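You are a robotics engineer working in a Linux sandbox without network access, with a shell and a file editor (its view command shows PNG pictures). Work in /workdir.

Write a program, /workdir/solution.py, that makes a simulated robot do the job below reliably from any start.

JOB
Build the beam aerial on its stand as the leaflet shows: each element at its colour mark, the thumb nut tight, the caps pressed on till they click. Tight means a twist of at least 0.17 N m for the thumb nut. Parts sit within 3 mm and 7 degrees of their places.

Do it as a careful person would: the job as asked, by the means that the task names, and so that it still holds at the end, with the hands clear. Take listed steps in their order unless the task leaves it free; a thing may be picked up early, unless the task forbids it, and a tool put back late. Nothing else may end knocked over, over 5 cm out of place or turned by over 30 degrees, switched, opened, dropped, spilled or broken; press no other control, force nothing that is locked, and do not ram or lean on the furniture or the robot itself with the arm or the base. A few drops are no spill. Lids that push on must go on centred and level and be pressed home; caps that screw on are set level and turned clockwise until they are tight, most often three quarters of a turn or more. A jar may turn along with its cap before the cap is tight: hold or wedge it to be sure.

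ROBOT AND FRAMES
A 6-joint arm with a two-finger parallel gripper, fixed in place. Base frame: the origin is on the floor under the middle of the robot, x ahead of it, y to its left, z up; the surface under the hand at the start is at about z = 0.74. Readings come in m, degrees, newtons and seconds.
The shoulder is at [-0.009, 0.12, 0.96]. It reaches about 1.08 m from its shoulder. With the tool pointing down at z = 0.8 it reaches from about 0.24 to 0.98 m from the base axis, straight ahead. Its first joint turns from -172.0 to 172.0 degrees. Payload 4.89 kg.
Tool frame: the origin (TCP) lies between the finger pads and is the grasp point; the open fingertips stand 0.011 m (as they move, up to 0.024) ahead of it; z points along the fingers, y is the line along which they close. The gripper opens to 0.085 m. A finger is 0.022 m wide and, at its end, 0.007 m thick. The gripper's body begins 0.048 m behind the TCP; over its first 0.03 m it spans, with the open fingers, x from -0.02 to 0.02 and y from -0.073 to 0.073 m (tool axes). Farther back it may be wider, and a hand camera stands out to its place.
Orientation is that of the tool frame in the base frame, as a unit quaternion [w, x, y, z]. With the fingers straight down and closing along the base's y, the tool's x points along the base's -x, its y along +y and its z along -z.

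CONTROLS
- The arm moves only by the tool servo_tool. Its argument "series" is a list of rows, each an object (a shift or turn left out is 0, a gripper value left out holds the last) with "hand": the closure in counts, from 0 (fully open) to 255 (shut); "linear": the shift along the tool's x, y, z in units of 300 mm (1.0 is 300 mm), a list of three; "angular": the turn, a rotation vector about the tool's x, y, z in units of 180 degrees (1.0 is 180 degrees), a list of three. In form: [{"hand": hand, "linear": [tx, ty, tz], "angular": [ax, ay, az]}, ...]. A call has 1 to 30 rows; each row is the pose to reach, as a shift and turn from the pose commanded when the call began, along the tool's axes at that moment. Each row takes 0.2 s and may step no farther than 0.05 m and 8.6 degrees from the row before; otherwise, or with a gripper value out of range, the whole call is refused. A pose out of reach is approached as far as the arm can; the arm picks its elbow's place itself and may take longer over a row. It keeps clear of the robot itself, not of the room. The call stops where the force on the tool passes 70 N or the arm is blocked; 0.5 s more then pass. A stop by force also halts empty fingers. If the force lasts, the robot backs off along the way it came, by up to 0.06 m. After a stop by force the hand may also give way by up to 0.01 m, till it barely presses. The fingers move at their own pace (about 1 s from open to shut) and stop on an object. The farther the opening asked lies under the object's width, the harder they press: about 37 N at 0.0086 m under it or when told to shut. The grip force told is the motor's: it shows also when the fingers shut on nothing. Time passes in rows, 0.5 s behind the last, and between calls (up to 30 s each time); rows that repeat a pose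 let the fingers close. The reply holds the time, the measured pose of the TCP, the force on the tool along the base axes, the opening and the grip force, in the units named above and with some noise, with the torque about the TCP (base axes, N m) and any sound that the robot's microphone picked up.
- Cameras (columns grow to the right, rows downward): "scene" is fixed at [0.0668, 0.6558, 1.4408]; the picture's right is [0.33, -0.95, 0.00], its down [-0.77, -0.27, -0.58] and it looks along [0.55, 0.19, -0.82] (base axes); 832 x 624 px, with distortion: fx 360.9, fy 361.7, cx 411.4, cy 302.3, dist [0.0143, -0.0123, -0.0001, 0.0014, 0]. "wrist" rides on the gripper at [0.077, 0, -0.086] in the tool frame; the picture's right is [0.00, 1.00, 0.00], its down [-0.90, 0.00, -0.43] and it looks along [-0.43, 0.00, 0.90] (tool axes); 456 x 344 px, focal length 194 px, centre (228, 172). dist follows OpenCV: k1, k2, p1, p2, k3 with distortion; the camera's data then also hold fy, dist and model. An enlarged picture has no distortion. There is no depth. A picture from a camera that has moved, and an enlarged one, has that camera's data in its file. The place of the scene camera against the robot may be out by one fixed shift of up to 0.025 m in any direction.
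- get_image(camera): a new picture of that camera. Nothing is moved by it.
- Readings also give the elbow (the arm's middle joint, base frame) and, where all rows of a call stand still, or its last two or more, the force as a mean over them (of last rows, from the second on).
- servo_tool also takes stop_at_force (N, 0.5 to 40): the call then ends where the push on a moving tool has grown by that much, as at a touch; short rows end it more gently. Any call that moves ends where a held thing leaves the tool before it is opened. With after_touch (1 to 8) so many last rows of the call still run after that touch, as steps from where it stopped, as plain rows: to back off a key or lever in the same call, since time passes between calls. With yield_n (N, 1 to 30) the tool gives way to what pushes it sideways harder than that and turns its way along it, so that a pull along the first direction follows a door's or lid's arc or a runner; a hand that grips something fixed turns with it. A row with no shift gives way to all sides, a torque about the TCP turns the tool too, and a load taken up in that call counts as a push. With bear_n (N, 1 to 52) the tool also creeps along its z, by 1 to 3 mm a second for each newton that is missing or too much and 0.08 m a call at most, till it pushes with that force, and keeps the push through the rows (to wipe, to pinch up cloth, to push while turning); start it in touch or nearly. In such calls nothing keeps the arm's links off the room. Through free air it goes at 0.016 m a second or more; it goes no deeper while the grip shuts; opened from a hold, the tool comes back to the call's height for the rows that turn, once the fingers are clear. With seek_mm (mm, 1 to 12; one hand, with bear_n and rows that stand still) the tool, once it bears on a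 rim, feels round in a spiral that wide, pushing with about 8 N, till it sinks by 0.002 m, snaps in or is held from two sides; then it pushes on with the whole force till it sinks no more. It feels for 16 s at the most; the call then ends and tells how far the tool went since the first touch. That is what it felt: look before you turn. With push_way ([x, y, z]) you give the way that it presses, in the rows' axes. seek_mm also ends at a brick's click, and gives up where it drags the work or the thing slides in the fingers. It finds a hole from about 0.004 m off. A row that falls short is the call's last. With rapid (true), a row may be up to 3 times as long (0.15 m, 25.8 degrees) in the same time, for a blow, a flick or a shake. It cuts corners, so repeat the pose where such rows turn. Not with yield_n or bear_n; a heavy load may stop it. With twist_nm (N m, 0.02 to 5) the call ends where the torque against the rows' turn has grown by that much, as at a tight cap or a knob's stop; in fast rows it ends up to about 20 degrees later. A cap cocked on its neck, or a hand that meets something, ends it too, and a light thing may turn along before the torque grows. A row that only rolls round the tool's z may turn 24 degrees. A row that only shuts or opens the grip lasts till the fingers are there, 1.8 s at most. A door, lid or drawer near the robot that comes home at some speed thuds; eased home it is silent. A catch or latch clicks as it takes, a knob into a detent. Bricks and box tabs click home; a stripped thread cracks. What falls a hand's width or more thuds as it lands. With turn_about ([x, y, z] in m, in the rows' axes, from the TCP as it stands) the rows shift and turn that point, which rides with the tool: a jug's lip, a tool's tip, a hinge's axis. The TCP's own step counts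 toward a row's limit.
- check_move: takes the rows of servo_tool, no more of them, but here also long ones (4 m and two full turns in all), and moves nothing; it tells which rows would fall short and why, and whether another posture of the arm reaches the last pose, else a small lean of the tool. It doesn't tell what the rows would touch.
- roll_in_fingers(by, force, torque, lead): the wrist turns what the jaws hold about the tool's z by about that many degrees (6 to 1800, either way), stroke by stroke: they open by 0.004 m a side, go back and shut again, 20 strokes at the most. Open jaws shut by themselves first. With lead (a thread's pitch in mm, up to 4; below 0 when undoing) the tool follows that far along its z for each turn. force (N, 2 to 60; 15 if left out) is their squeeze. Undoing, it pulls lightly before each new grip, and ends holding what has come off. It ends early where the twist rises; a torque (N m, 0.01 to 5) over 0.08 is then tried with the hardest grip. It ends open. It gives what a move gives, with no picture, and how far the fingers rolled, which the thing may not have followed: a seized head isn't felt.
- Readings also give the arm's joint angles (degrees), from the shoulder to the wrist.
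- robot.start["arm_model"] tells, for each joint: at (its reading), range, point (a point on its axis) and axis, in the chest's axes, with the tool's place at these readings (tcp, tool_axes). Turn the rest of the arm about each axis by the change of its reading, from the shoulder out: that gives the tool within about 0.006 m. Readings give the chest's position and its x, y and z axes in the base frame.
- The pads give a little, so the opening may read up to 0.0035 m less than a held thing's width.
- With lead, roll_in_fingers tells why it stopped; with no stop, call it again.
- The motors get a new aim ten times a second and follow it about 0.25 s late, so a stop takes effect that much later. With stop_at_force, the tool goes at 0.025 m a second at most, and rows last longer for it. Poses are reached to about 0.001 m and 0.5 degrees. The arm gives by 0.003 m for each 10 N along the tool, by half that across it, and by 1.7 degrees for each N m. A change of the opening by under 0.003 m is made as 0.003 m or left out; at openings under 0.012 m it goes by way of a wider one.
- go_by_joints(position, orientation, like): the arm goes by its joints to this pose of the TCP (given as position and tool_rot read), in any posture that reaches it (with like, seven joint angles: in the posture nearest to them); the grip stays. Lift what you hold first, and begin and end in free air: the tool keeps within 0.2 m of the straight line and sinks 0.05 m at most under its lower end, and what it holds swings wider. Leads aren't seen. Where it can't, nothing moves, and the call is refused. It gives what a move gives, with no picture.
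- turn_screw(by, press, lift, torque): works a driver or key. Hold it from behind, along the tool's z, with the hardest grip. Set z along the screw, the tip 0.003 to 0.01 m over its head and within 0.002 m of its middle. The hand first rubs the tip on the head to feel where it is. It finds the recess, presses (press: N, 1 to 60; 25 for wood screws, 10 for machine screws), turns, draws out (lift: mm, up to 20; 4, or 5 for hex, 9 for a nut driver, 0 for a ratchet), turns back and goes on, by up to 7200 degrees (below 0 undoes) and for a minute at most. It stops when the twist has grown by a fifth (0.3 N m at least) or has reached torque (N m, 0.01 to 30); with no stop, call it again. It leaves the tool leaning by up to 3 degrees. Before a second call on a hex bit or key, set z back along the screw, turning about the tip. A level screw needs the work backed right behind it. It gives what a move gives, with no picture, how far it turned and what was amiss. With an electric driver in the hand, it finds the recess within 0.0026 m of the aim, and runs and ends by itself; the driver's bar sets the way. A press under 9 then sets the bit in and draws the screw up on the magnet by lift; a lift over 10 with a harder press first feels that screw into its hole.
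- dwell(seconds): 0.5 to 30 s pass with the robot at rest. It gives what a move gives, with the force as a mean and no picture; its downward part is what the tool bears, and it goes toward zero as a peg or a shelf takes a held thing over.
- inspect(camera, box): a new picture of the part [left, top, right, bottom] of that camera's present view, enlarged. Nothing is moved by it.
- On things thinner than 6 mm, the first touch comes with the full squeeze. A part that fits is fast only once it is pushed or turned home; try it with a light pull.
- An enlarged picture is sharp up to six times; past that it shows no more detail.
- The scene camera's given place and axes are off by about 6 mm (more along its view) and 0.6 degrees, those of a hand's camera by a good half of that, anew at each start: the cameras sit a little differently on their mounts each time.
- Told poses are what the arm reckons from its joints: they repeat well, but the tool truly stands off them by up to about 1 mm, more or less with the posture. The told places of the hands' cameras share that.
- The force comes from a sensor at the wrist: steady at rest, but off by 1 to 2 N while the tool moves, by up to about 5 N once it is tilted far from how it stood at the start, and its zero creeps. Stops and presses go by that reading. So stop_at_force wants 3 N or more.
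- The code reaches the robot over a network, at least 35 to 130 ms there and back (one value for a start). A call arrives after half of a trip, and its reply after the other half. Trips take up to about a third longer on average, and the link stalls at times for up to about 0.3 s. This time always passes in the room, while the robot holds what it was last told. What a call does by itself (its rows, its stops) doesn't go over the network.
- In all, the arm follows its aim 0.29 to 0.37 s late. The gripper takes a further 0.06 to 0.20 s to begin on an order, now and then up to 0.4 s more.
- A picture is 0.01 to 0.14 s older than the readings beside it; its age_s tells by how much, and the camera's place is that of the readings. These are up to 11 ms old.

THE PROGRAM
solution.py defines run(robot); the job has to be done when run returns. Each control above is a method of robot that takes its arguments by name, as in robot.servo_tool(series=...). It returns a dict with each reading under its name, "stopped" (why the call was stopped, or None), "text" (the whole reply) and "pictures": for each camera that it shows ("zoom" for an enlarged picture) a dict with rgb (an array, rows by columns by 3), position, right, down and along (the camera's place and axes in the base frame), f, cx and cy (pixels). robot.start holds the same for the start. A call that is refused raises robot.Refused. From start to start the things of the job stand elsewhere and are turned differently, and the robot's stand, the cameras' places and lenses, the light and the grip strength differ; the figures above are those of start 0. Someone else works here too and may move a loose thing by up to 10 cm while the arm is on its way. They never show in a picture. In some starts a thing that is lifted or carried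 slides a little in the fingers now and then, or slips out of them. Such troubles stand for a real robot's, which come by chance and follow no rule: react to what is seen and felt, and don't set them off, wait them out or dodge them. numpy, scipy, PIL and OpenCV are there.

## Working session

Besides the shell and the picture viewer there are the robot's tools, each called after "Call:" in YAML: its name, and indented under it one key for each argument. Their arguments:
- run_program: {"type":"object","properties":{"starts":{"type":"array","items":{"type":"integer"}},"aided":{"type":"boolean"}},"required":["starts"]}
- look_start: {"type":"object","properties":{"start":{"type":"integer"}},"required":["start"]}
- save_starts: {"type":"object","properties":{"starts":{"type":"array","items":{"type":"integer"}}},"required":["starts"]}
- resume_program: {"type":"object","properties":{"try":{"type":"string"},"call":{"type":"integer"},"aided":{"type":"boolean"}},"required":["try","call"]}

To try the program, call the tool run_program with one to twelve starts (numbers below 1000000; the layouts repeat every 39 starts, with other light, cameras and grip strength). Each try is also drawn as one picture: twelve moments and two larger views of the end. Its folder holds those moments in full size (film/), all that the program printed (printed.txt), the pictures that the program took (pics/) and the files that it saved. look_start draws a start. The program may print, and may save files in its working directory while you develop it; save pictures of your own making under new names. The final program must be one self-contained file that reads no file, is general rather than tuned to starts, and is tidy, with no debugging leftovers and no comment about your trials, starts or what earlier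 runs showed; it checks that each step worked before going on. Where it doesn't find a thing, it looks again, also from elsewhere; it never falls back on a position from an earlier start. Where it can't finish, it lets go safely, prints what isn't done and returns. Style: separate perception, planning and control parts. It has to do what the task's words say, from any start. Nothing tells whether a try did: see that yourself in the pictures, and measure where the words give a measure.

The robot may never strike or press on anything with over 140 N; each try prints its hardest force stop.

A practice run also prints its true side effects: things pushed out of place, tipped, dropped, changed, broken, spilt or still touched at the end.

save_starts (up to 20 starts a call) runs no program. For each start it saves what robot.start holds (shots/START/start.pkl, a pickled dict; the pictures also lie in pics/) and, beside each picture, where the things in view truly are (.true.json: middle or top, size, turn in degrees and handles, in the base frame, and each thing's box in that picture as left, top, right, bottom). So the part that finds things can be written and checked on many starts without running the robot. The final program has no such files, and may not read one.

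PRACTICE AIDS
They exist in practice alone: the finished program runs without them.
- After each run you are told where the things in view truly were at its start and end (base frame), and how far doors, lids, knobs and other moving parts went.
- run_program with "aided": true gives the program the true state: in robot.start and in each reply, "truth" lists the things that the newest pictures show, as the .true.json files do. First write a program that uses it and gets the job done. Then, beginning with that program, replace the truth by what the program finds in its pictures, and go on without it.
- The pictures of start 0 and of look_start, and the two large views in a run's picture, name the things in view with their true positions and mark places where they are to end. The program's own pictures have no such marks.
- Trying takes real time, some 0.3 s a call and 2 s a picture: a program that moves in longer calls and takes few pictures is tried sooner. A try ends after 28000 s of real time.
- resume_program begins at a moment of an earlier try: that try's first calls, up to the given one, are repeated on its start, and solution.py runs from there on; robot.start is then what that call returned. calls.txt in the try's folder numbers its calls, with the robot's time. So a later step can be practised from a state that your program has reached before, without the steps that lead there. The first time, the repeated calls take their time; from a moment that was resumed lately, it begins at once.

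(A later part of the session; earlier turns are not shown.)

```bash
cd /workdir; cat w/src/c_fit.py
```

```text
# =============================================================================
# Perception 1: pictures, and fitting a known shape to the edges in them
# =============================================================================

FAINT, CLEAR = 1.0, 4.0     # edge strengths: no more than grain, and beyond doubt


@dataclass
class Mounting:
    """How the hand's camera sits, against what its pictures tell of it."""
    told: np.ndarray                                            # its told pose on the tool
    drift: np.ndarray = field(default_factory=lambda: np.zeros(3))    # of told places, base frame
    correction: np.ndarray = field(default_factory=pose)        # its true pose in the told one
    lens: float = 1.0                                           # true focal length over told

    @property
    def on_tool(self):
        return self.told @ self.correction


def told_pose(picture):
    left, _, right = np.linalg.svd(np.array([picture["right"], picture["down"], picture["along"]]).T)
    return pose(picture["position"], left @ right)


class View:
    """A picture of the hand's camera, with the poses of camera and tool when it was taken."""

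    def __init__(self, picture, mounting, opening):
        self.rgb = np.ascontiguousarray(picture["rgb"])
        self.focal = picture["f"] * mounting.lens
        self.centre = np.array([picture["cx"], picture["cy"]], float) - 0.5
        self.size = np.array(self.rgb.shape[1::-1])
        self.pose = pose(-mounting.drift) @ told_pose(picture) @ mounting.correction
        self.tool = self.pose @ inverse(mounting.on_tool)
        self.hand = [(solid, self.tool) for solid in fingers(round(opening / MM)) + HAND_BODY[:2]]
        self._slopes = {}

    @property
    def eye(self):
        return place(self.pose)

    def pixels(self, in_camera):
        return in_camera[..., :2] / np.maximum(in_camera[..., 2:], 1e-3) * self.focal + self.centre

    def project(self, points):
        return self.pixels(apply(inverse(self.pose), points))

    def covers(self, pixels, border=0.0):
        return ((pixels >= border) & (pixels <= self.size - 1 - border)).all(axis=-1)

    def shows(self, points, screens=()):
        """Which points are in the picture, hidden neither by the hand nor by these (body, pose) pairs."""
        in_camera = apply(inverse(self.pose), points)
        shown = (in_camera[:, 2] > 0.02) & self.covers(self.pixels(in_camera), 3)
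        for body, where in [*self.hand, *screens]:
            to_body = inverse(where)
            shown[shown] = ~body.hides(apply(to_body, points[shown]), apply(to_body, self.eye))
        return shown

    def silhouette(self, screens, border=3):
        """The pixels that the hand and these (shape, pose) pairs cover, with a border round them."""
        mask = np.zeros(self.rgb.shape[:2], np.uint8)
        for solid, where in self.hand + [(solid, where) for shape, where in screens for solid in shape.solids]:
            corners = np.clip(self.project(apply(where, solid.corners)), -2e4, 2e4)
            cv2.fillConvexPoly(mask, cv2.convexHull(np.round(corners).astype(np.int32)), 1)
        return ndimage.binary_dilation(mask, iterations=border)

    def on_level(self, pixels, height):
        """Where the rays of these pixels meet the level plane at this height."""
        flat = (np.asarray(pixels, float) - self.centre) / self.focal
        rays = np.concatenate([flat, np.ones_like(flat[..., :1])], axis=-1) @ self.pose[:3, :3].T
        return self.eye + rays * (height - self.eye[2]) / np.minimum(rays[..., 2:], -1e-3)

    def slopes(self, blur):
        """Colour gradients (along columns, along rows), evened out between dark and bright parts."""
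        if blur not in self._slopes:
            smooth = cv2.GaussianBlur(16 * np.sqrt(self.rgb.astype(np.float32) + 8), (0, 0), blur)
            self._slopes[blur] = [cv2.Sobel(smooth, cv2.CV_32F, *order, scale=blur / 8) for order in ((1, 0), (0, 1))]
        return self._slopes[blur]

    def edge_strength(self, pixels, normals, blur):
        across, down = (sample(slope, pixels) for slope in self.slopes(blur))
        along_normal = np.linalg.norm(across * normals[..., :1] + down * normals[..., 1:], axis=-1)
        along_edge = np.linalg.norm(down * normals[..., :1] - across * normals[..., 1:], axis=-1)
        return np.maximum(along_normal - 0.7 * along_edge, 0.0)


def sample(image, pixels):
    """The image's values at an array of pixels; zero outside it."""
    flat = np.asarray(pixels, np.float32).reshape(-1, 2)
    padded = np.resize(flat, (-(-max(len(flat), 1) // 1024), 1024, 2))
    values = cv2.remap(image, padded, None, cv2.INTER_LINEAR)
    return values.reshape(-1, *image.shape[2:])[:len(flat)].reshape(*np.shape(pixels)[:-1], *image.shape[2:])


@dataclass
class Sight:
    """A shape in one view. `screens` are (shape, pose) pairs that may stand before it."""
    view: View
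    shape: Shape
    screens: list = field(default_factory=list)
    only_drawn: bool = False        # of all its edges, only holes and marks count

    def edges(self, in_camera, limit=900):
        """Visible edge points of the shape, with their pixels and their normals in the picture."""
        index = self.shape.seen_from(place(inverse(in_camera)))
        index = index[self.shape.drawn[index]] if self.only_drawn else index
        points = apply(in_camera, self.shape.points[index])
        shown = self.view.shows(apply(self.view.pose, points), self.screens)
        index, points = index[shown], points[shown]
        if len(index) > limit:
            some = np.linspace(0, len(index) - 1, limit).astype(int)
            index, points = index[some], points[some]
        pixels = self.view.pixels(points)
        ahead = self.view.pixels(points + 0.1 * MM * self.shape.tangents[index] @ in_camera[:3, :3].T)
        return self.shape.points[index], pixels, unit(ahead - pixels)[:, ::-1] * (1, -1)

    def match(self, in_camera, reach):
        """For each visible edge point, the likeliest picture edge within `reach` pixels across it."""
        points, pixels, normals = self.edges(in_camera)
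        steps = np.arange(-np.ceil(reach) - 1, np.ceil(reach) + 1.1, 0.5)
        spots = pixels[:, None] + steps[:, None] * normals[:, None]
        strength = self.view.edge_strength(spots, normals[:, None], 1.0)
        middle = strength[:, 1:-1]
        peaks = np.where((middle >= strength[:, :-2]) & (middle > strength[:, 2:]), middle, 0.0)
        liking = np.sqrt(np.minimum(peaks, 30.0)) * np.exp(-0.5 * (steps[1:-1] / (0.7 * reach)) ** 2)
        rows, best = np.arange(len(points)), liking.argmax(axis=1)
        before, top, after = (strength[rows, best + k] for k in range(3))
        offsets = steps[best + 1] + 0.25 * (before - after) / np.minimum(before - 2 * top + after, -1e-6)
        trust = np.clip((peaks[rows, best] - FAINT) / (CLEAR - FAINT), 0.0, 1.0)
        offsets = np.where(trust > 0, offsets, 0.0)
        return points, pixels + offsets[:, None] * normals, normals, trust

    def share_in_sight(self, where):
        """How much of the shape's side toward the camera is in the picture and not hidden."""
        points = apply(where, self.shape.points[self.shape.seen_from(apply(inverse(where), self.view.eye))])
        return float(np.mean(self.view.shows(points, self.screens)))

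    def support(self, where, unseen=0.0):
        """The share of the visible edges that the picture bears out, for this pose."""
        points, targets, normals, trust = self.match(inverse(self.view.pose) @ where, 2)
        if len(points) <= 10:
            return unseen
        close = np.linalg.norm(self.view.project(apply(where, points)) - targets, axis=1) < 1.3
        return float(edge_weights(normals) @ (trust * close))


def edge_weights(normals):
    """Weights that sum to one. A point counts for less the more points lie on edges that run the same way."""
    weights = 1 / ((np.abs(normals @ normals.T) > 0.965).mean(axis=1) + 0.1)
    return weights / weights.sum()


def fit_edges(sights, poses_in_camera, guess, leeway, reaches=(8, 5, 3, 2, 2)):
    """Adjusts parameters till the shapes' edges lie on the pictures' edges.

    `poses_in_camera` turns the parameters into one pose for each sight, and `leeway` tells how far
    each of them is expected to stray from the guess. Gives the parameters, and for each sight the
    share of its edge points that the picture bears out.
    """
    guess, leeway = np.array(guess, float), np.array(leeway, float)
    values, matches = guess.copy(), []

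    def misses(trial):
        return [((sight.view.pixels(apply(where, points)) - targets) * normals).sum(axis=1)
                for sight, where, (points, targets, normals, _) in zip(sights, poses_in_camera(trial), matches)]

    for reach in reaches:
        matches = [sight.match(where, reach) for sight, where in zip(sights, poses_in_camera(values))]
        trust = np.concatenate([match[3] for match in matches])
        miss = np.concatenate(misses(values))
        slope = np.array([np.concatenate(misses(values + 1e-5 * axis)) - miss for axis in np.eye(len(values))]).T / 1e-5
        step = np.zeros(len(values))
        for softness in (0.6, 0.4, 0.3, 0.3):
            weight = 0.05 * trust / (1 + ((miss + slope @ step) / (softness * reach)) ** 2) ** 2
            normal = slope.T @ (slope * weight[:, None]) + np.diag(leeway ** -2)
            step = -np.linalg.solve(normal, slope.T @ (weight * miss) + (values - guess) / leeway ** 2)
        values = values + step
    support = [float(edge_weights(match[2]) @ (match[3] * (np.abs(miss) < 1.3))) if len(miss) > 10 else 0.0
               for match, miss in zip(matches, misses(values))]
    return values, support


def search_edges(sight, poses, moves, blur, count=1):
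    """The few that fit the picture's edges best, of these poses each tried with all these shifts (base frame)."""
    found = []
    to_camera = inverse(sight.view.pose)
    for where in poses:
        points, _, normals = sight.edges(to_camera @ where, 250)
        if len(points) < 10:
            continue
        pixels = sight.view.pixels(apply(to_camera @ where, points) + (moves @ to_camera[:3, :3].T)[:, None])
        strength = sight.view.edge_strength(pixels, normals, blur)
        scores = (strength / (strength + 8.0)) @ edge_weights(normals)
        for _ in range(count):
            best = scores.argmax()
            found.append((scores[best], pose(moves[best]) @ where))
            scores[np.linalg.norm(pixels[:, 0] - pixels[best, 0], axis=1) < 2 * blur] = -1.0
    return [where for _, where in sorted(found, key=lambda option: -option[0])[:count]]


def best_supported(fits, guess):
    return max(fits, key=lambda fit: fit[1], default=(guess, 0.0))


def grid(reach, step, along=X, slack=0.0):
    """Shifts that fill a level square, or with `slack` one that is drawn out along a direction."""
    first, second = (np.arange(-round(end / step), round(end / step) + 1) * step for end in (reach + slack, reach))
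    return (first[:, None, None] * along + second[None, :, None] * np.cross(Z, along)).reshape(-1, 3)


def refine(sights, rough, leeway, frame=None, reaches=(8, 5, 3, 2, 2)):
    """A shape's pose and support, fitted by shifts along and turns (radians) about the axes of a frame.

    The frame stands at the shape's middle; if none is given, its axes are those of the base.
    """
    frame = pose(apply(rough, sights[0].shape.middle), None if frame is None else frame[:3, :3])
    to_frames, in_frame = [inverse(sight.view.pose) @ frame for sight in sights], inverse(frame) @ rough
    values, support = fit_edges(sights, lambda trial: [to_frame @ screw(trial) @ in_frame for to_frame in to_frames],
                                np.zeros(6), np.maximum(leeway, 1e-6), reaches)
    return frame @ screw(values) @ in_frame, float(np.mean(support))


def coarseness(sight, point, span):
    """The blur (pixels) and the step (metres) of a search that takes in so much (metres) at a time, near this point."""
    pixel = max(apply(inverse(sight.view.pose), point)[2], 0.05) / sight.view.focal
    blur = np.ceil(max(2.0, span / pixel))
    return blur, blur * pixel


def locate(sight, guess, reach, swing, rise=0.3 * MM, tilt=0.0, slack=0.0):
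    """Where a resting shape is, and its support.

    It lies within `reach` of the guess (lengthwise by `slack` more) and is turned by `swing` degrees at most.
    """
    middle = pose(apply(guess, sight.shape.middle))
    blur, step = coarseness(sight, place(middle), reach / 12)
    stride = np.degrees(4 * step / sight.shape.sides.max())
    turns = np.linspace(-swing, swing, 2 * round(swing / stride) + 1) if swing > stride / 2 else [0.0]
    poses = [about(middle, turn(Z, degrees)) @ guess for degrees in turns]
    along = heading(bearing(guess[:3, sight.shape.sides.argmax()]))
    coarse = search_edges(sight, poses, grid(reach, step, along, slack), blur, 8)
    fine = search_edges(sight, coarse, grid(2 * step, step / 3, along), max(1.0, blur / 3), 2)
    leeway = (5 * MM, 5 * MM, rise, tilt, tilt, 0.1 if swing else 0)
    return best_supported([refine([sight], rough, leeway) for rough in fine], guess)


def locate_freely(sights, poses, slack=0.0):
    """Where a shape is that lies anyhow, and its support in several views.

    It is within a centimetre of one of these poses, lengthwise by `slack` more.
    """
    first, shape = sights[0], sights[0].shape
    blur, step = coarseness(first, apply(poses[0], shape.middle), 1.2 * MM)
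    along = unit(poses[0][:3, shape.sides.argmax()]) if slack else X
    leeway = (4 * MM,) * 3 + (0.15,) * 3
    fits = []
    for rough in search_edges(first, poses, grid(0.008, step, along, slack), blur, 16):
        rough, _ = refine([first], rough, leeway, reaches=(3 * blur, 2 * blur, 8, 5, 3))
        depths = np.arange(-0.02, 0.02, step / 2)[:, None] * unit(apply(rough, shape.middle) - first.view.eye)
        fits += [refine(sights, better, leeway, reaches=(12, 8, 8, 5, 3, 2, 2))
                 for better in search_edges(sights[1], [rough], depths, blur)]
    return best_supported(fits, poses[0])


def locate_upright(sight, guess, heights, play, pivot=0.0):
    """Where a shape is that may have slid up or down, and pivoted about its y by some degrees; and its support."""
    turns = np.linspace(-pivot, pivot, 2 * round(pivot / 0.4) + 1)
    middle = guess @ pose(sight.shape.middle)
    poses = [about(middle, turn(Y, degrees)) @ guess for degrees in turns]
    leeway = (play, play, 2 * MM, 0, 0.03 * (pivot > 0), 20 * play)
    return best_supported([refine([sight], rough, leeway, rough)
                           for rough in search_edges(sight, poses, np.arange(*heights, 0.3 * MM)[:, None] * Z, 3.0, 2)], guess)


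def calibrate(shots, stand, opening):
    """The camera's mounting and the stand's pose, from (tool pose, picture) pairs of the stand."""
    tools, told = np.array([tool for tool, _ in shots]), np.array([told_pose(picture) for _, picture in shots])
    turned = Rotation.from_matrix(tools[:, :3, :3].transpose(0, 2, 1) @ told[:, :3, :3]).mean().as_matrix()
    rows = [np.c_[camera[:3, :3] @ turned.T, np.eye(3)] for camera in told] + [np.c_[np.zeros((3, 3)), np.eye(3) / 20]]
    found = np.linalg.lstsq(np.vstack(rows), np.r_[(told - tools)[:, :3, 3].ravel(), 0, 0, 0], rcond=None)[0]
    mounting = Mounting(pose(found[:3], turned), found[3:])
    sights = [Sight(View(picture, mounting, opening), STAND) for _, picture in shots]
    leeway = np.array([20 * MM] * 3 + [0.1] + [8 * MM] * 3 + [0.02] * 3 + [0.01])

    def moved(values):
        return pose(values[:3]) @ stand @ turn(Z, np.degrees(values[3]))

    def in_cameras(values):
        lens = np.diag([1 + values[10], 1 + values[10], 1, 1]) @ inverse(screw(values[4:10]))
        return [lens @ inverse(sight.view.pose) @ moved(values) for sight in sights]

    singly = [locate(sight, stand, 18 * MM, 3, rise=10 * MM) for sight in sights]
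    corners = STAND.box_corners()

    def misses(values):
        return np.concatenate([values / leeway] + [
            support * (sight.view.pixels(apply(where, corners)) - sight.view.project(apply(alone, corners))).ravel()
            for sight, where, (alone, support) in zip(sights, in_cameras(values), singly)])

    rough = least_squares(misses, np.zeros(len(leeway)), x_scale=leeway, loss="soft_l1").x
    values, support = fit_edges(sights, in_cameras, rough, leeway, (5, 3, 2, 2))
    mounting.correction, mounting.lens = screw(values[4:10]), 1 + values[10]
    stand = moved(values)
    views = [View(picture, mounting, opening) for _, picture in shots]

    def pin_support(where):
        return np.mean([Sight(view, LOCATING_PIN, [(STAND, where)]).support(where) for view in views])

    return mounting, max((stand, stand @ turn(Z, 180)), key=pin_support), float(np.median(support))
```

```bash
cd /workdir; cat w/src/d_survey.py
```

```text
# =============================================================================
# Perception 2: the camera, and what lies on the table
# =============================================================================

# The share of a shape's edges that has to show: for a find in one picture, in several, and where it is expected.
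RECOGNISED, BORNE_OUT, CONFIRMED = 0.62, 0.5, 0.38


class Camera:
    """Takes pictures with the hand's camera."""

    def __init__(self, robot, arm):
        self.robot, self.arm = robot, arm
        self.sample = robot.start["pictures"]["wrist"]
        self.mounting = Mounting(inverse(arm.tool) @ told_pose(self.sample))

    def whole(self):
        return View(self.robot.get_image(camera="wrist")["pictures"]["wrist"], self.mounting, self.arm.opening)

    def enlarge(self, points, margin):
        """An enlarged picture that holds these points and a margin (metres) round them."""
        size = np.array(self.sample["rgb"].shape[1::-1])
        in_camera = apply(inverse(self.arm.tool @ self.mounting.on_tool), points)
        scale = self.sample["f"] / np.maximum(in_camera[:, 2:], 0.03)
        pixels = in_camera[:, :2] * scale + (self.sample["cx"], self.sample["cy"])
        low, high = (pixels - margin * scale).min(axis=0), (pixels + margin * scale).max(axis=0)
        extent = size * np.clip(((high - low) / size).max(), 1 / 6, 1.0)
        corner = np.clip((low + high - extent) / 2, 0, size - extent)
        box = [int(round(value)) for value in (*corner, *(corner + extent))]
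        return self.robot.inspect(camera="wrist", box=box)["pictures"]["zoom"]

    def view_of(self, points, margin):
        return View(self.enlarge(points, margin), self.mounting, self.arm.opening)

    def close_up(self, shape, where, margin, within=1.0):
        """A view of a shape, or of as much of it as lies `within` so far of its origin."""
        return self.view_of(apply(where, np.clip(shape.box_corners(), -within, within)), margin)


def hue_and_saturation(colours):
    hsv = cv2.cvtColor(np.asarray(colours, np.float32).reshape(-1, 1, 3), cv2.COLOR_RGB2HSV)
    return hsv[:, 0, 0].reshape(colours.shape[:-1]), hsv[:, 0, 1].reshape(colours.shape[:-1])


def colour_masks(tint):
    """For each colour of the kit, its pixels in a picture that is scaled to one on the table."""
    hue, saturation = hue_and_saturation(tint)
    lightness = tint.max(axis=2)
    nearest = np.argmin([np.abs(wrap(hue - value)) for value in HUES.values()], axis=0)
    vivid = (saturation > 0.35) & (lightness > 0.35)
    masks = {name: vivid & (nearest == index) for index, name in enumerate(HUES)}
    return {**masks, "white": ~vivid & (tint.min(axis=2) > 1.15), "black": ~vivid & (lightness < 0.62)}


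@dataclass
class Blob:
    """A patch of one colour, as it would lie on a level plane."""
    centre: np.ndarray
    length: float
    width: float
    bearing: float


def blobs(view, mask, height):
    count, labels = cv2.connectedComponents(cv2.morphologyEx(mask.astype(np.uint8), cv2.MORPH_CLOSE, np.ones((3, 3))))
    found = []
    for label in range(1, count):
        pixels = np.argwhere(labels == label)[:, ::-1]
        if len(pixels) >= 6:
            points = view.on_level(pixels, height)[:, :2]
            centre, sides, angle = cv2.minAreaRect((points / MM).astype(np.float32))
            found.append(Blob(np.r_[np.array(centre) * MM, height], max(sides) * MM, min(sides) * MM,
                              angle + 90 * (sides[1] > sides[0])))
    return sorted(found, key=lambda blob: -blob.length * blob.width)


class TableMap:
    """Which cells of the table's plane have been seen, and which of them as bare table."""
    CELL = 0.005

    def __init__(self, stand):
        line = np.arange(-0.9, 0.9, self.CELL)
        self.points = place(stand) + line[:, None, None] * X + line[None, :, None] * Y
        self.round_stand = np.abs(np.linalg.norm(self.points - place(stand), axis=2) - 0.1) < 0.04
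        self.seen, self.bare = np.zeros((2, len(line), len(line)), bool)

    def read(self, view, hidden):
        """Enters a view. Gives its picture scaled to one on the table, and the table's extent in it."""
        pixels = np.clip(view.project(self.points), -2e4, 2e4)

        def cells(mask):
            return sample(mask.astype(np.float32), pixels) > 0.9

        def mask_of(chosen):
            return tuple(np.round(pixels[chosen]).astype(int).T[::-1])

        shown = cells(~hidden)
        seeds = shown & (self.round_stand | self.bare)
        smooth, sharp = (cv2.GaussianBlur(view.rgb.astype(np.float32) + 1, (0, 0), blur) for blur in (1.3, 0.6))
        extent, table = np.zeros(hidden.shape, np.uint8), np.zeros(hidden.shape, np.float32)
        if seeds.sum() < 50:
            return sharp, extent > 0
        colour = np.median(smooth[mask_of(seeds)], axis=0)
        light = np.log((smooth / colour).mean(axis=2))
        even = (hue_and_saturation(smooth / colour)[1] < 0.07) & (np.abs(light) < 0.35)
        labels, count = ndimage.label(shown & cells(even & (ndimage.morphological_gradient(light, 3) < 0.07)))
        areas = np.bincount(labels.ravel(), minlength=count + 1) * self.CELL ** 2
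        wide = (labels > 0) & (areas[labels] > 0.04)
        seeded = (labels > 0) & np.isin(labels, labels[seeds & (wide | self.bare)])
        bare = seeded | (wide & np.isin(labels, labels[ndimage.binary_dilation(seeded, iterations=20)]))
        self.seen |= shown
        self.bare |= bare
        if self.bare.any():
            outline = cv2.convexHull(pixels[self.bare & (np.abs(pixels) < 2e3).all(axis=2)].astype(np.int32))
            cv2.fillConvexPoly(extent, outline, 1)
        table[mask_of(bare)] = 1
        weight = cv2.GaussianBlur(table, (0, 0), 15)[..., None] + 1e-3
        shading = (cv2.GaussianBlur(smooth * table[..., None], (0, 0), 15) + 1e-3 * colour) / weight
        return sharp / shading, extent > 0

    def rectangle(self, cells):
        """The pose and half sides of the smallest rectangle round these cells."""
        centre, sides, angle = cv2.minAreaRect((self.points[cells][:, :2] / MM).astype(np.float32))
        return pose((*np.array(centre) * MM, self.points[0, 0, 2])) @ turn(Z, angle), np.array(sides) * MM / 2

    def top(self):
        return self.rectangle(ndimage.binary_opening(self.bare, iterations=3))

    def bulky(self, things):
        """Rectangles round what covers much of the table, other than these (shape, pose) pairs and their shadows."""
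        top, halves = self.top()
        inside = (np.abs(apply(inverse(top), self.points)[..., :2]) < halves - 0.02).all(axis=2)
        covered = self.seen & ~self.bare & inside
        for shape, where in things:
            covered[covered] = shape.distance(apply(inverse(where), self.points[covered])) > 0.025
        disc = cv2.getStructuringElement(cv2.MORPH_ELLIPSE, (13, 13))
        labels, count = ndimage.label(ndimage.binary_opening(covered, disc))
        return [self.rectangle(labels == label) for label in range(1, count + 1)]

    def spots(self):
        """Points of the table, a few centimetres apart and well away from its edges."""
        top, halves = self.top()
        points = self.points[::6, ::6][self.bare[::6, ::6]]
        return points[(np.abs(apply(inverse(top), points)[:, :2]) < halves - 0.1).all(axis=1)]


class Scene:
    """What is known of the workplace."""

    def __init__(self, stand, leaflet):
        self.stand, self.leaflet = stand, leaflet
        self.map = TableMap(stand)
        self.parts = []
        self.refuted = []       # finds that a closer look didn't bear out

    @property
    def level(self):
        return self.stand[2, 3]

    def floor(self, point):
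        """The height of what a small thing over this point lies on: the stand's foot, or the table."""
        foot = STAND.solids[0].corners.max(axis=0)
        return self.level + foot[2] * (np.abs(apply(inverse(self.stand), point)[:2]) < foot[:2]).all()

    def paper(self):
        if self.leaflet is None:
            return []
        return [(LEAFLET, self.leaflet @ LEAFLET_SLOPE), (LEAFLET_FOOT, self.leaflet)]

    def things(self, without=None):
        """The (shape, pose) pairs of the stand and of the parts."""
        return [(STAND, self.stand)] + [(part.kind.shape, part.pose) for part in self.parts if part is not without]

    def near(self, point, reach, without=None):
        return [(shape, where) for shape, where in self.things(without)
                if shape.distance(apply(inverse(where), point)) < reach]

    def boom(self):
        return next((part for part in self.parts if part.kind is BOOM and part.mounted), None)

    def seat_pose(self, pin, height):
        """The pose of a part that sits so far along the boom and so high over the table (millimetres)."""
        boom = self.boom().pose if self.boom() and height > BOOM_SEAT else self.stand @ shift(z=BOOM_SEAT * MM)
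        return boom @ shift(pin * MM, 0, (height - BOOM_SEAT) * MM)

    def loose(self, kind=None):
        return [part for part in self.parts if not part.mounted and kind in (None, part.kind)]

    def missing(self):
        return [kind for kind, count in KIT.items() if sum(part.kind is kind for part in self.parts) < count]


def find_stand(camera, level):
    """The stand's pose, but for a half turn, if it is in view."""
    view = camera.whole()
    masks = colour_masks(cv2.GaussianBlur(view.rgb.astype(np.float32), (0, 0), 1.0) / np.median(view.rgb))
    best, best_support = None, 0.4
    for blob in blobs(view, masks["teal"] & ~view.silhouette([]), level + 0.02)[:8]:
        if 0.05 < blob.width and blob.length < 0.25 and flat_distance(blob.centre, view.eye) < 0.8:
            guess = pose(blob.centre - 0.02 * Z)
            where, support = locate(Sight(camera.close_up(STAND, guess, 0.05), STAND), guess, 0.04, 90, 10 * MM)
            if support > best_support:
                best, best_support = where, support
    return best


def find_leaflet(view, stand):
    """The pose of the leaflet's lower edge: where pale paper within its outline meets darker table."""
    tint, _ = TableMap(stand).read(view, view.silhouette([]))
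    paper = ndimage.binary_fill_holes(colour_masks(tint)["white"])
    paper = ndimage.binary_opening(paper, iterations=8)
    border = view.on_level(np.argwhere(paper & ~ndimage.binary_erosion(paper))[:, ::-1], stand[2, 3])
    border = border[np.linalg.norm(border - place(stand), axis=1) < 0.6]
    if not len(border):
        return None
    pale = cv2.GaussianBlur(np.clip((tint.min(axis=2) - 1) / 0.25, 0, 1), (0, 0), 1.0)
    rim = [(x, 0, 0, 1) for x in np.linspace(-200, 200, 21)]
    rim += [(side * 211, y, -side, 0) for side in SIDES for y in np.linspace(10, 90, 9)]
    inner, outer = (apply(LEAFLET_SLOPE, [(x + step * dx, y + step * dy, 0) for x, y, dx, dy in rim]) * MM
                    for step in (7, -7))

    def contrast(degrees, places):
        inside, outside = (sample(pale, view.project(places[:, None] + apply(turn(Z, degrees), points)))
                           for points in (inner, outer))
        scores = (inside - outside).mean(axis=1)
        return scores.max(), degrees, places[scores.argmax()]

    facing = bearing(place(stand) - view.eye) - 90
    _, degrees, spot = max((contrast(facing + swing, border) for swing in range(-80, 81, 2)), key=lambda c: c[0])
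    score, degrees, spot = max((contrast(degrees + swing / 2, spot + grid(0.015, 0.002)) for swing in range(-6, 7)),
                               key=lambda c: c[0])
    return pose(spot) @ turn(Z, degrees) if score > 0.35 else None


def identify(sight, kind, centre, level, reach, lengthwise=0.0, slack=0.0, expected=Z):
    """The resting pose near this point that fits a part best, and its support.

    `lengthwise` is the bearing of a long part, `expected` the way that the part's hole is thought to point.
    """
    def merit(option):
        where, support = option
        holes = replace(sight, only_drawn=True).support(where, unseen=0.6 * support)
        return support + 0.3 * (holes - 0.6 * support) + 0.04 * (where[:3, 2] @ expected > 0.9)

    found = []
    for attitude in kind.attitudes:
        on_end = abs(attitude[2, 2]) > 0.5
        if kind.is_long:
            first, swing = lengthwise - 90 * kind.shape.sides.argmax(), 5
        else:
            first, swing = 0, 0 if on_end and kind.twins is ROUND else 90
        for half in (0,) if 180 in kind.twins and (on_end or kind.is_long) else (0, 180):
            found.append(locate(sight, resting(kind, attitude, centre, first + half, level), reach, swing, slack=slack))
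    return max(found, key=merit)


def recognise(camera, scene, kind, blob):
    """The part of this kind that makes this blob, or None."""
    length = kind.shape.sides.max()
    shortest, longest = (0.35 * length, 1.25 * length) if kind.is_long else (0.007, 0.075)
    if not shortest < blob.length < longest:
        return None
    if kind.is_long:
        reach, slack = 0.012, abs(length - blob.length) / 2
        span = blob.centre + np.outer(SIDES, heading(blob.bearing)) * (length / 2 + slack)
    else:
        reach, slack = 0.01 + blob.length / 4, 0.0
        span = blob.centre + grid(length / 2, length / 2)
    sight = Sight(camera.view_of(span, reach + 0.008), kind.shape, scene.near(blob.centre, 0.2))
    where, support = identify(sight, kind, blob.centre, scene.floor(blob.centre), reach, blob.bearing, slack)
    trace("recognise", kind.name, place(where), round(where[2, 2]), round(support, 2), view=sight.view, items=[(kind.shape, where, sight.screens)])
    part = Part(kind, where)
    refuted = any(other.kind is kind and flat_distance(other.middle, part.middle) < 0.006 for other in scene.refuted)
    return part if support > RECOGNISED and sight.share_in_sight(where) > 0.55 and not refuted else None


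def scan(camera, scene):
    """Adds to the scene the missing parts that lie on the table in view, and maps the table.

    Gives the view, its colour masks and the table's extent in it.
    """
    view = camera.whole()
    hidden = view.silhouette(scene.things() + scene.paper())
    tint, extent = scene.map.read(view, hidden)
    masks = colour_masks(tint)
    for kind in scene.missing():
        unknown = masks[kind.colour] & extent & ~hidden & ~view.silhouette(scene.things(), 2)
        for blob in blobs(view, unknown, scene.level + 0.012):
            if kind in scene.missing() and not scene.near(blob.centre, 0.003):
                part = recognise(camera, scene, kind, blob)
                if part and not scene.near(part.middle, 0.002):
                    scene.parts.append(part)
    return view, masks, extent


@dataclass
class Lump:
    """A piece of space that several views show in one colour."""
    centre: np.ndarray
    along: np.ndarray
    length: float
    votes: float


def lumps(scene, kind, scans, cell=0.004):
    """The lumps over the table that may be parts of this kind and aren't in the scene, the likeliest first."""
    top, halves = scene.map.top()
    lines = [np.arange(-half - 0.03, half + 0.03, cell) for half in halves] + [np.arange(0.006, 0.15, cell)]
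    cells = apply(top, np.stack(np.meshgrid(*lines, indexing="ij"), axis=-1))
    alike = [(part.kind.shape, part.pose) for part in scene.parts if part.kind.colour == kind.colour]
    votes = np.zeros(cells.shape[:3], np.float32)
    for view, masks, extent in scans:
        extent = ndimage.binary_dilation(extent, iterations=8) & ~view.silhouette(scene.paper() + alike, 1)
        vote = np.where(ndimage.binary_dilation(masks[kind.colour]), 1.0, -1.5 * ~view.silhouette(scene.things(), 1))
        votes += sample((vote * extent).astype(np.float32), view.project(cells))
    labels, _ = ndimage.label(ndimage.binary_dilation(votes > 1.7, iterations=2))
    found = []
    for label, box in enumerate(ndimage.find_objects(labels), 1):
        own = np.where(labels[box] == label, votes[box], 0.0)
        points = cells[box][own > max(1.7, own.max() - 2)]
        along = np.linalg.eigh(np.atleast_2d(np.cov(points.T, bias=True)))[1][:, -1]
        places = (points - points.mean(axis=0)) @ along
        found.append(Lump(points.mean(axis=0) + along * (places.max() + places.min()) / 2, along,
                          np.ptp(places) + cell, own.max() * len(points) ** 0.2))
    size = kind.shape.sides.max()
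    return sorted((lump for lump in found if 0.3 * size < lump.length < 1.3 * size + 0.08), key=lambda lump: -lump.votes)


def ways_to_lie(kind, lump):
    """Poses, about 17 degrees apart, in which a part would fill this lump."""
    if kind.is_long:
        axis = np.eye(3)[kind.shape.sides.argmax()]
        turns = [pose(rotation=Rotation.align_vectors([side * lump.along], [axis])[0].as_matrix()) @ turn(axis, roll)
                 for side in SIDES[:3 - len(kind.twins)] for roll in range(0, 360, 15)]
        turns = [turned for turned in turns if turned[2, 2] > -0.5]
    else:
        turns = [turn(Z, 137.5 * k) @ turn(Y, np.degrees(np.arccos(height))) @ turn(Z, spin)
                 for k, height in enumerate(np.linspace(-1, 1, 150))
                 for spin in ((0,) if kind.twins is ROUND else range(0, 180, 18))]
    return [pose(lump.centre) @ turned @ pose(-kind.shape.middle) for turned in turns]


def view_of_lump(camera, kind, lump):
    size = kind.shape.sides.max()
    ends = lump.centre + np.outer(SIDES, lump.along) * max(size - lump.length / 2, lump.length / 2) * kind.is_long
    return camera.view_of(ends, 0.02 if kind.is_long else 0.015 + size / 2)


def recognise_perched(scene, kind, lump, views):
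    """The part of this kind that these views show in a lump, or None."""
    sights = [Sight(view, kind.shape, scene.near(lump.centre, 0.25)) for view in views]
    slack = kind.is_long * (abs(kind.shape.sides.max() - lump.length) / 2 + MM)
    where, support = locate_freely(sights, ways_to_lie(kind, lump), slack)
    part = Part(kind, where)
    flat = (resting(kind, attitude @ turn(Z, twin), part.middle, 0, scene.floor(part.middle))
            for attitude in kind.attitudes for twin in kind.twins)
    part.perched = not any(where[2, :3] @ other[2, :3] > 0.99 and abs(Part(kind, other).middle[2] - part.middle[2]) < 2 * MM
                           for other in flat)
    shown = np.mean([sight.share_in_sight(where) for sight in sights])
    for sight in sights: trace("perched", kind.name, part.middle, lump.centre, where[2, :3], support, shown, view=sight.view, items=[(kind.shape, where, sight.screens)])
    return part if support > BORNE_OUT and shown > 0.5 and not scene.near(part.middle, 0.0) else None


def sight_of(camera, scene, part, where, margin):
    """A close view of a part that is thought to be at this pose."""
    view = camera.close_up(part.kind.shape, where, margin, 0.07)
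    return Sight(view, part.kind.shape, scene.near(apply(where, part.kind.shape.middle), 0.2, part))


def measure_lying(camera, scene, part, reach):
    """The pose of a loose part that is near by, and its support; None for that where the place is hidden."""
    sight = sight_of(camera, scene, part, part.pose, reach + 0.004)
    if sight.share_in_sight(part.pose) < 0.15:
        return part.pose, None
    if part.perched:
        found = locate(sight, part.pose, reach / 2, 2, 0.7 * MM, 0.02)
    else:
        lengthwise = bearing(part.pose[:3, part.kind.shape.sides.argmax()])
        found = identify(sight, part.kind, part.middle, scene.floor(part.middle), reach, lengthwise, expected=part.pose[:3, 2])
    trace("look", part.kind.name, (apply(found[0], part.kind.shape.middle) - part.middle) / MM, round(found[0][2, 2]), found[1], view=sight.view, items=[(part.kind.shape, found[0], sight.screens)])
    return found


def measure_gripped(camera, scene, part, guess):
    """The pose in the hand of a part that is gripped but not yet lifted, and its support."""
    sight = sight_of(camera, scene, part, guess, 0.008)
    where, support = locate(sight, guess, 3 * MM, 0 if part.kind.twins is ROUND else 2)
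    trace("gripped", part.kind.name, apply(pose(rotation=sight.view.tool[:3, :3].T), place(where) - place(guess)) / MM, np.degrees(rotation_vector(inverse(guess) @ where))[2], support, view=sight.view, items=[(part.kind.shape, where, sight.screens)])
    return inverse(sight.view.tool) @ where, support


def measure_carried(camera, scene, part, held):
    """The pose in the hand of a part that hangs upright and may have slid, and its support."""
    sight = sight_of(camera, scene, part, camera.arm.tool @ held, 0.01)
    where, support = locate_upright(sight, sight.view.tool @ held, (-7 * MM, 5 * MM), 0.15 * MM, 3 * (part.kind is BOOM))
    trace("carried", part.kind.name, (place(inverse(sight.view.tool) @ where) - place(held)) / MM, np.degrees(rotation_vector(inverse(sight.view.tool @ held) @ where)), support, view=sight.view, items=[(part.kind.shape, where, sight.screens)])
    return inverse(sight.view.tool) @ where, support


def measure_seat(camera, scene, seat, carried=()):
    """Where a seat truly is, going by the stand or the boom right round it; `carried` may hide some of that."""
    boom = scene.boom()
    on_stand = not boom or flat_distance(place(seat), place(scene.stand)) < 0.01
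    shape, where = (STAND, scene.stand) if on_stand else (BOOM.shape, boom.pose)
    view = camera.view_of(apply(seat, [(x, y, 0) for x in (-0.05, 0.05) for y in (-0.03, 0.03)]), 0.005)
    screens = [(part.kind.shape, part.pose) for part in scene.parts if part.mounted and part.kind.shape is not shape]
    sight = Sight(view, shape, [*screens, *carried])
    found, support = locate(sight, where, 3 * MM, 1.0, 0.7 * MM)
    trace("seat", apply(pose(rotation=view.tool[:3, :3].T), place(found @ inverse(where) @ seat) - place(seat)) / MM, np.degrees(rotation_vector(found @ inverse(where)))[2], support, view=view, items=[(shape, found, sight.screens)])
    return found @ inverse(where) @ seat if support > CONFIRMED else seat


def measure_on_pin(camera, scene, part, seat):
    """The pose of a part that is on its pin, all the way down or not, and its support."""
    sight = sight_of(camera, scene, part, shift(z=0.005) @ seat, 0.015)
    found = locate_upright(sight, seat, (-3 * MM, 14 * MM), 0.5 * MM)
    if found[1] < BORNE_OUT and part.kind.twins is not ROUND:
        askew = locate(sight, shift(z=8 * MM) @ seat, 2 * MM, 90, 2 * MM)
        found = max(found, askew, key=lambda option: option[1])
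    trace("on pin", part.kind.name, (place(found[0]) - place(seat)) / MM, angle_of(inverse(seat) @ found[0]), found[1], view=sight.view, items=[(part.kind.shape, found[0], sight.screens)])
    return found


def read_marks(view, boom):
    """The colours of the marks beside the boom's pins, or None where they don't show clearly."""
    spots = apply(boom, np.array([[(pin + np.mean(MARK), y, 20) for y in range(-7, 8, 2)] for pin in PINS]) * MM)
    bare = apply(boom, np.array([(pin + 26, y, 20) for pin in PINS[:-1] for y in (-6, 6)]) * MM)
    picture = view.rgb.astype(np.float32) + 1
    tints = np.median(sample(picture, view.project(spots)), axis=1) / np.median(sample(picture, view.project(bare)), axis=0)
    hues, saturations = hue_and_saturation(tints)
    colours = [min(ELEMENTS, key=lambda colour: abs(wrap(hue - HUES[colour]))) for hue in hues]
    trace("marks", hues, saturations, colours, view=view)
    return colours if len(set(colours)) == len(PINS) and saturations.min() > 0.2 else None
```

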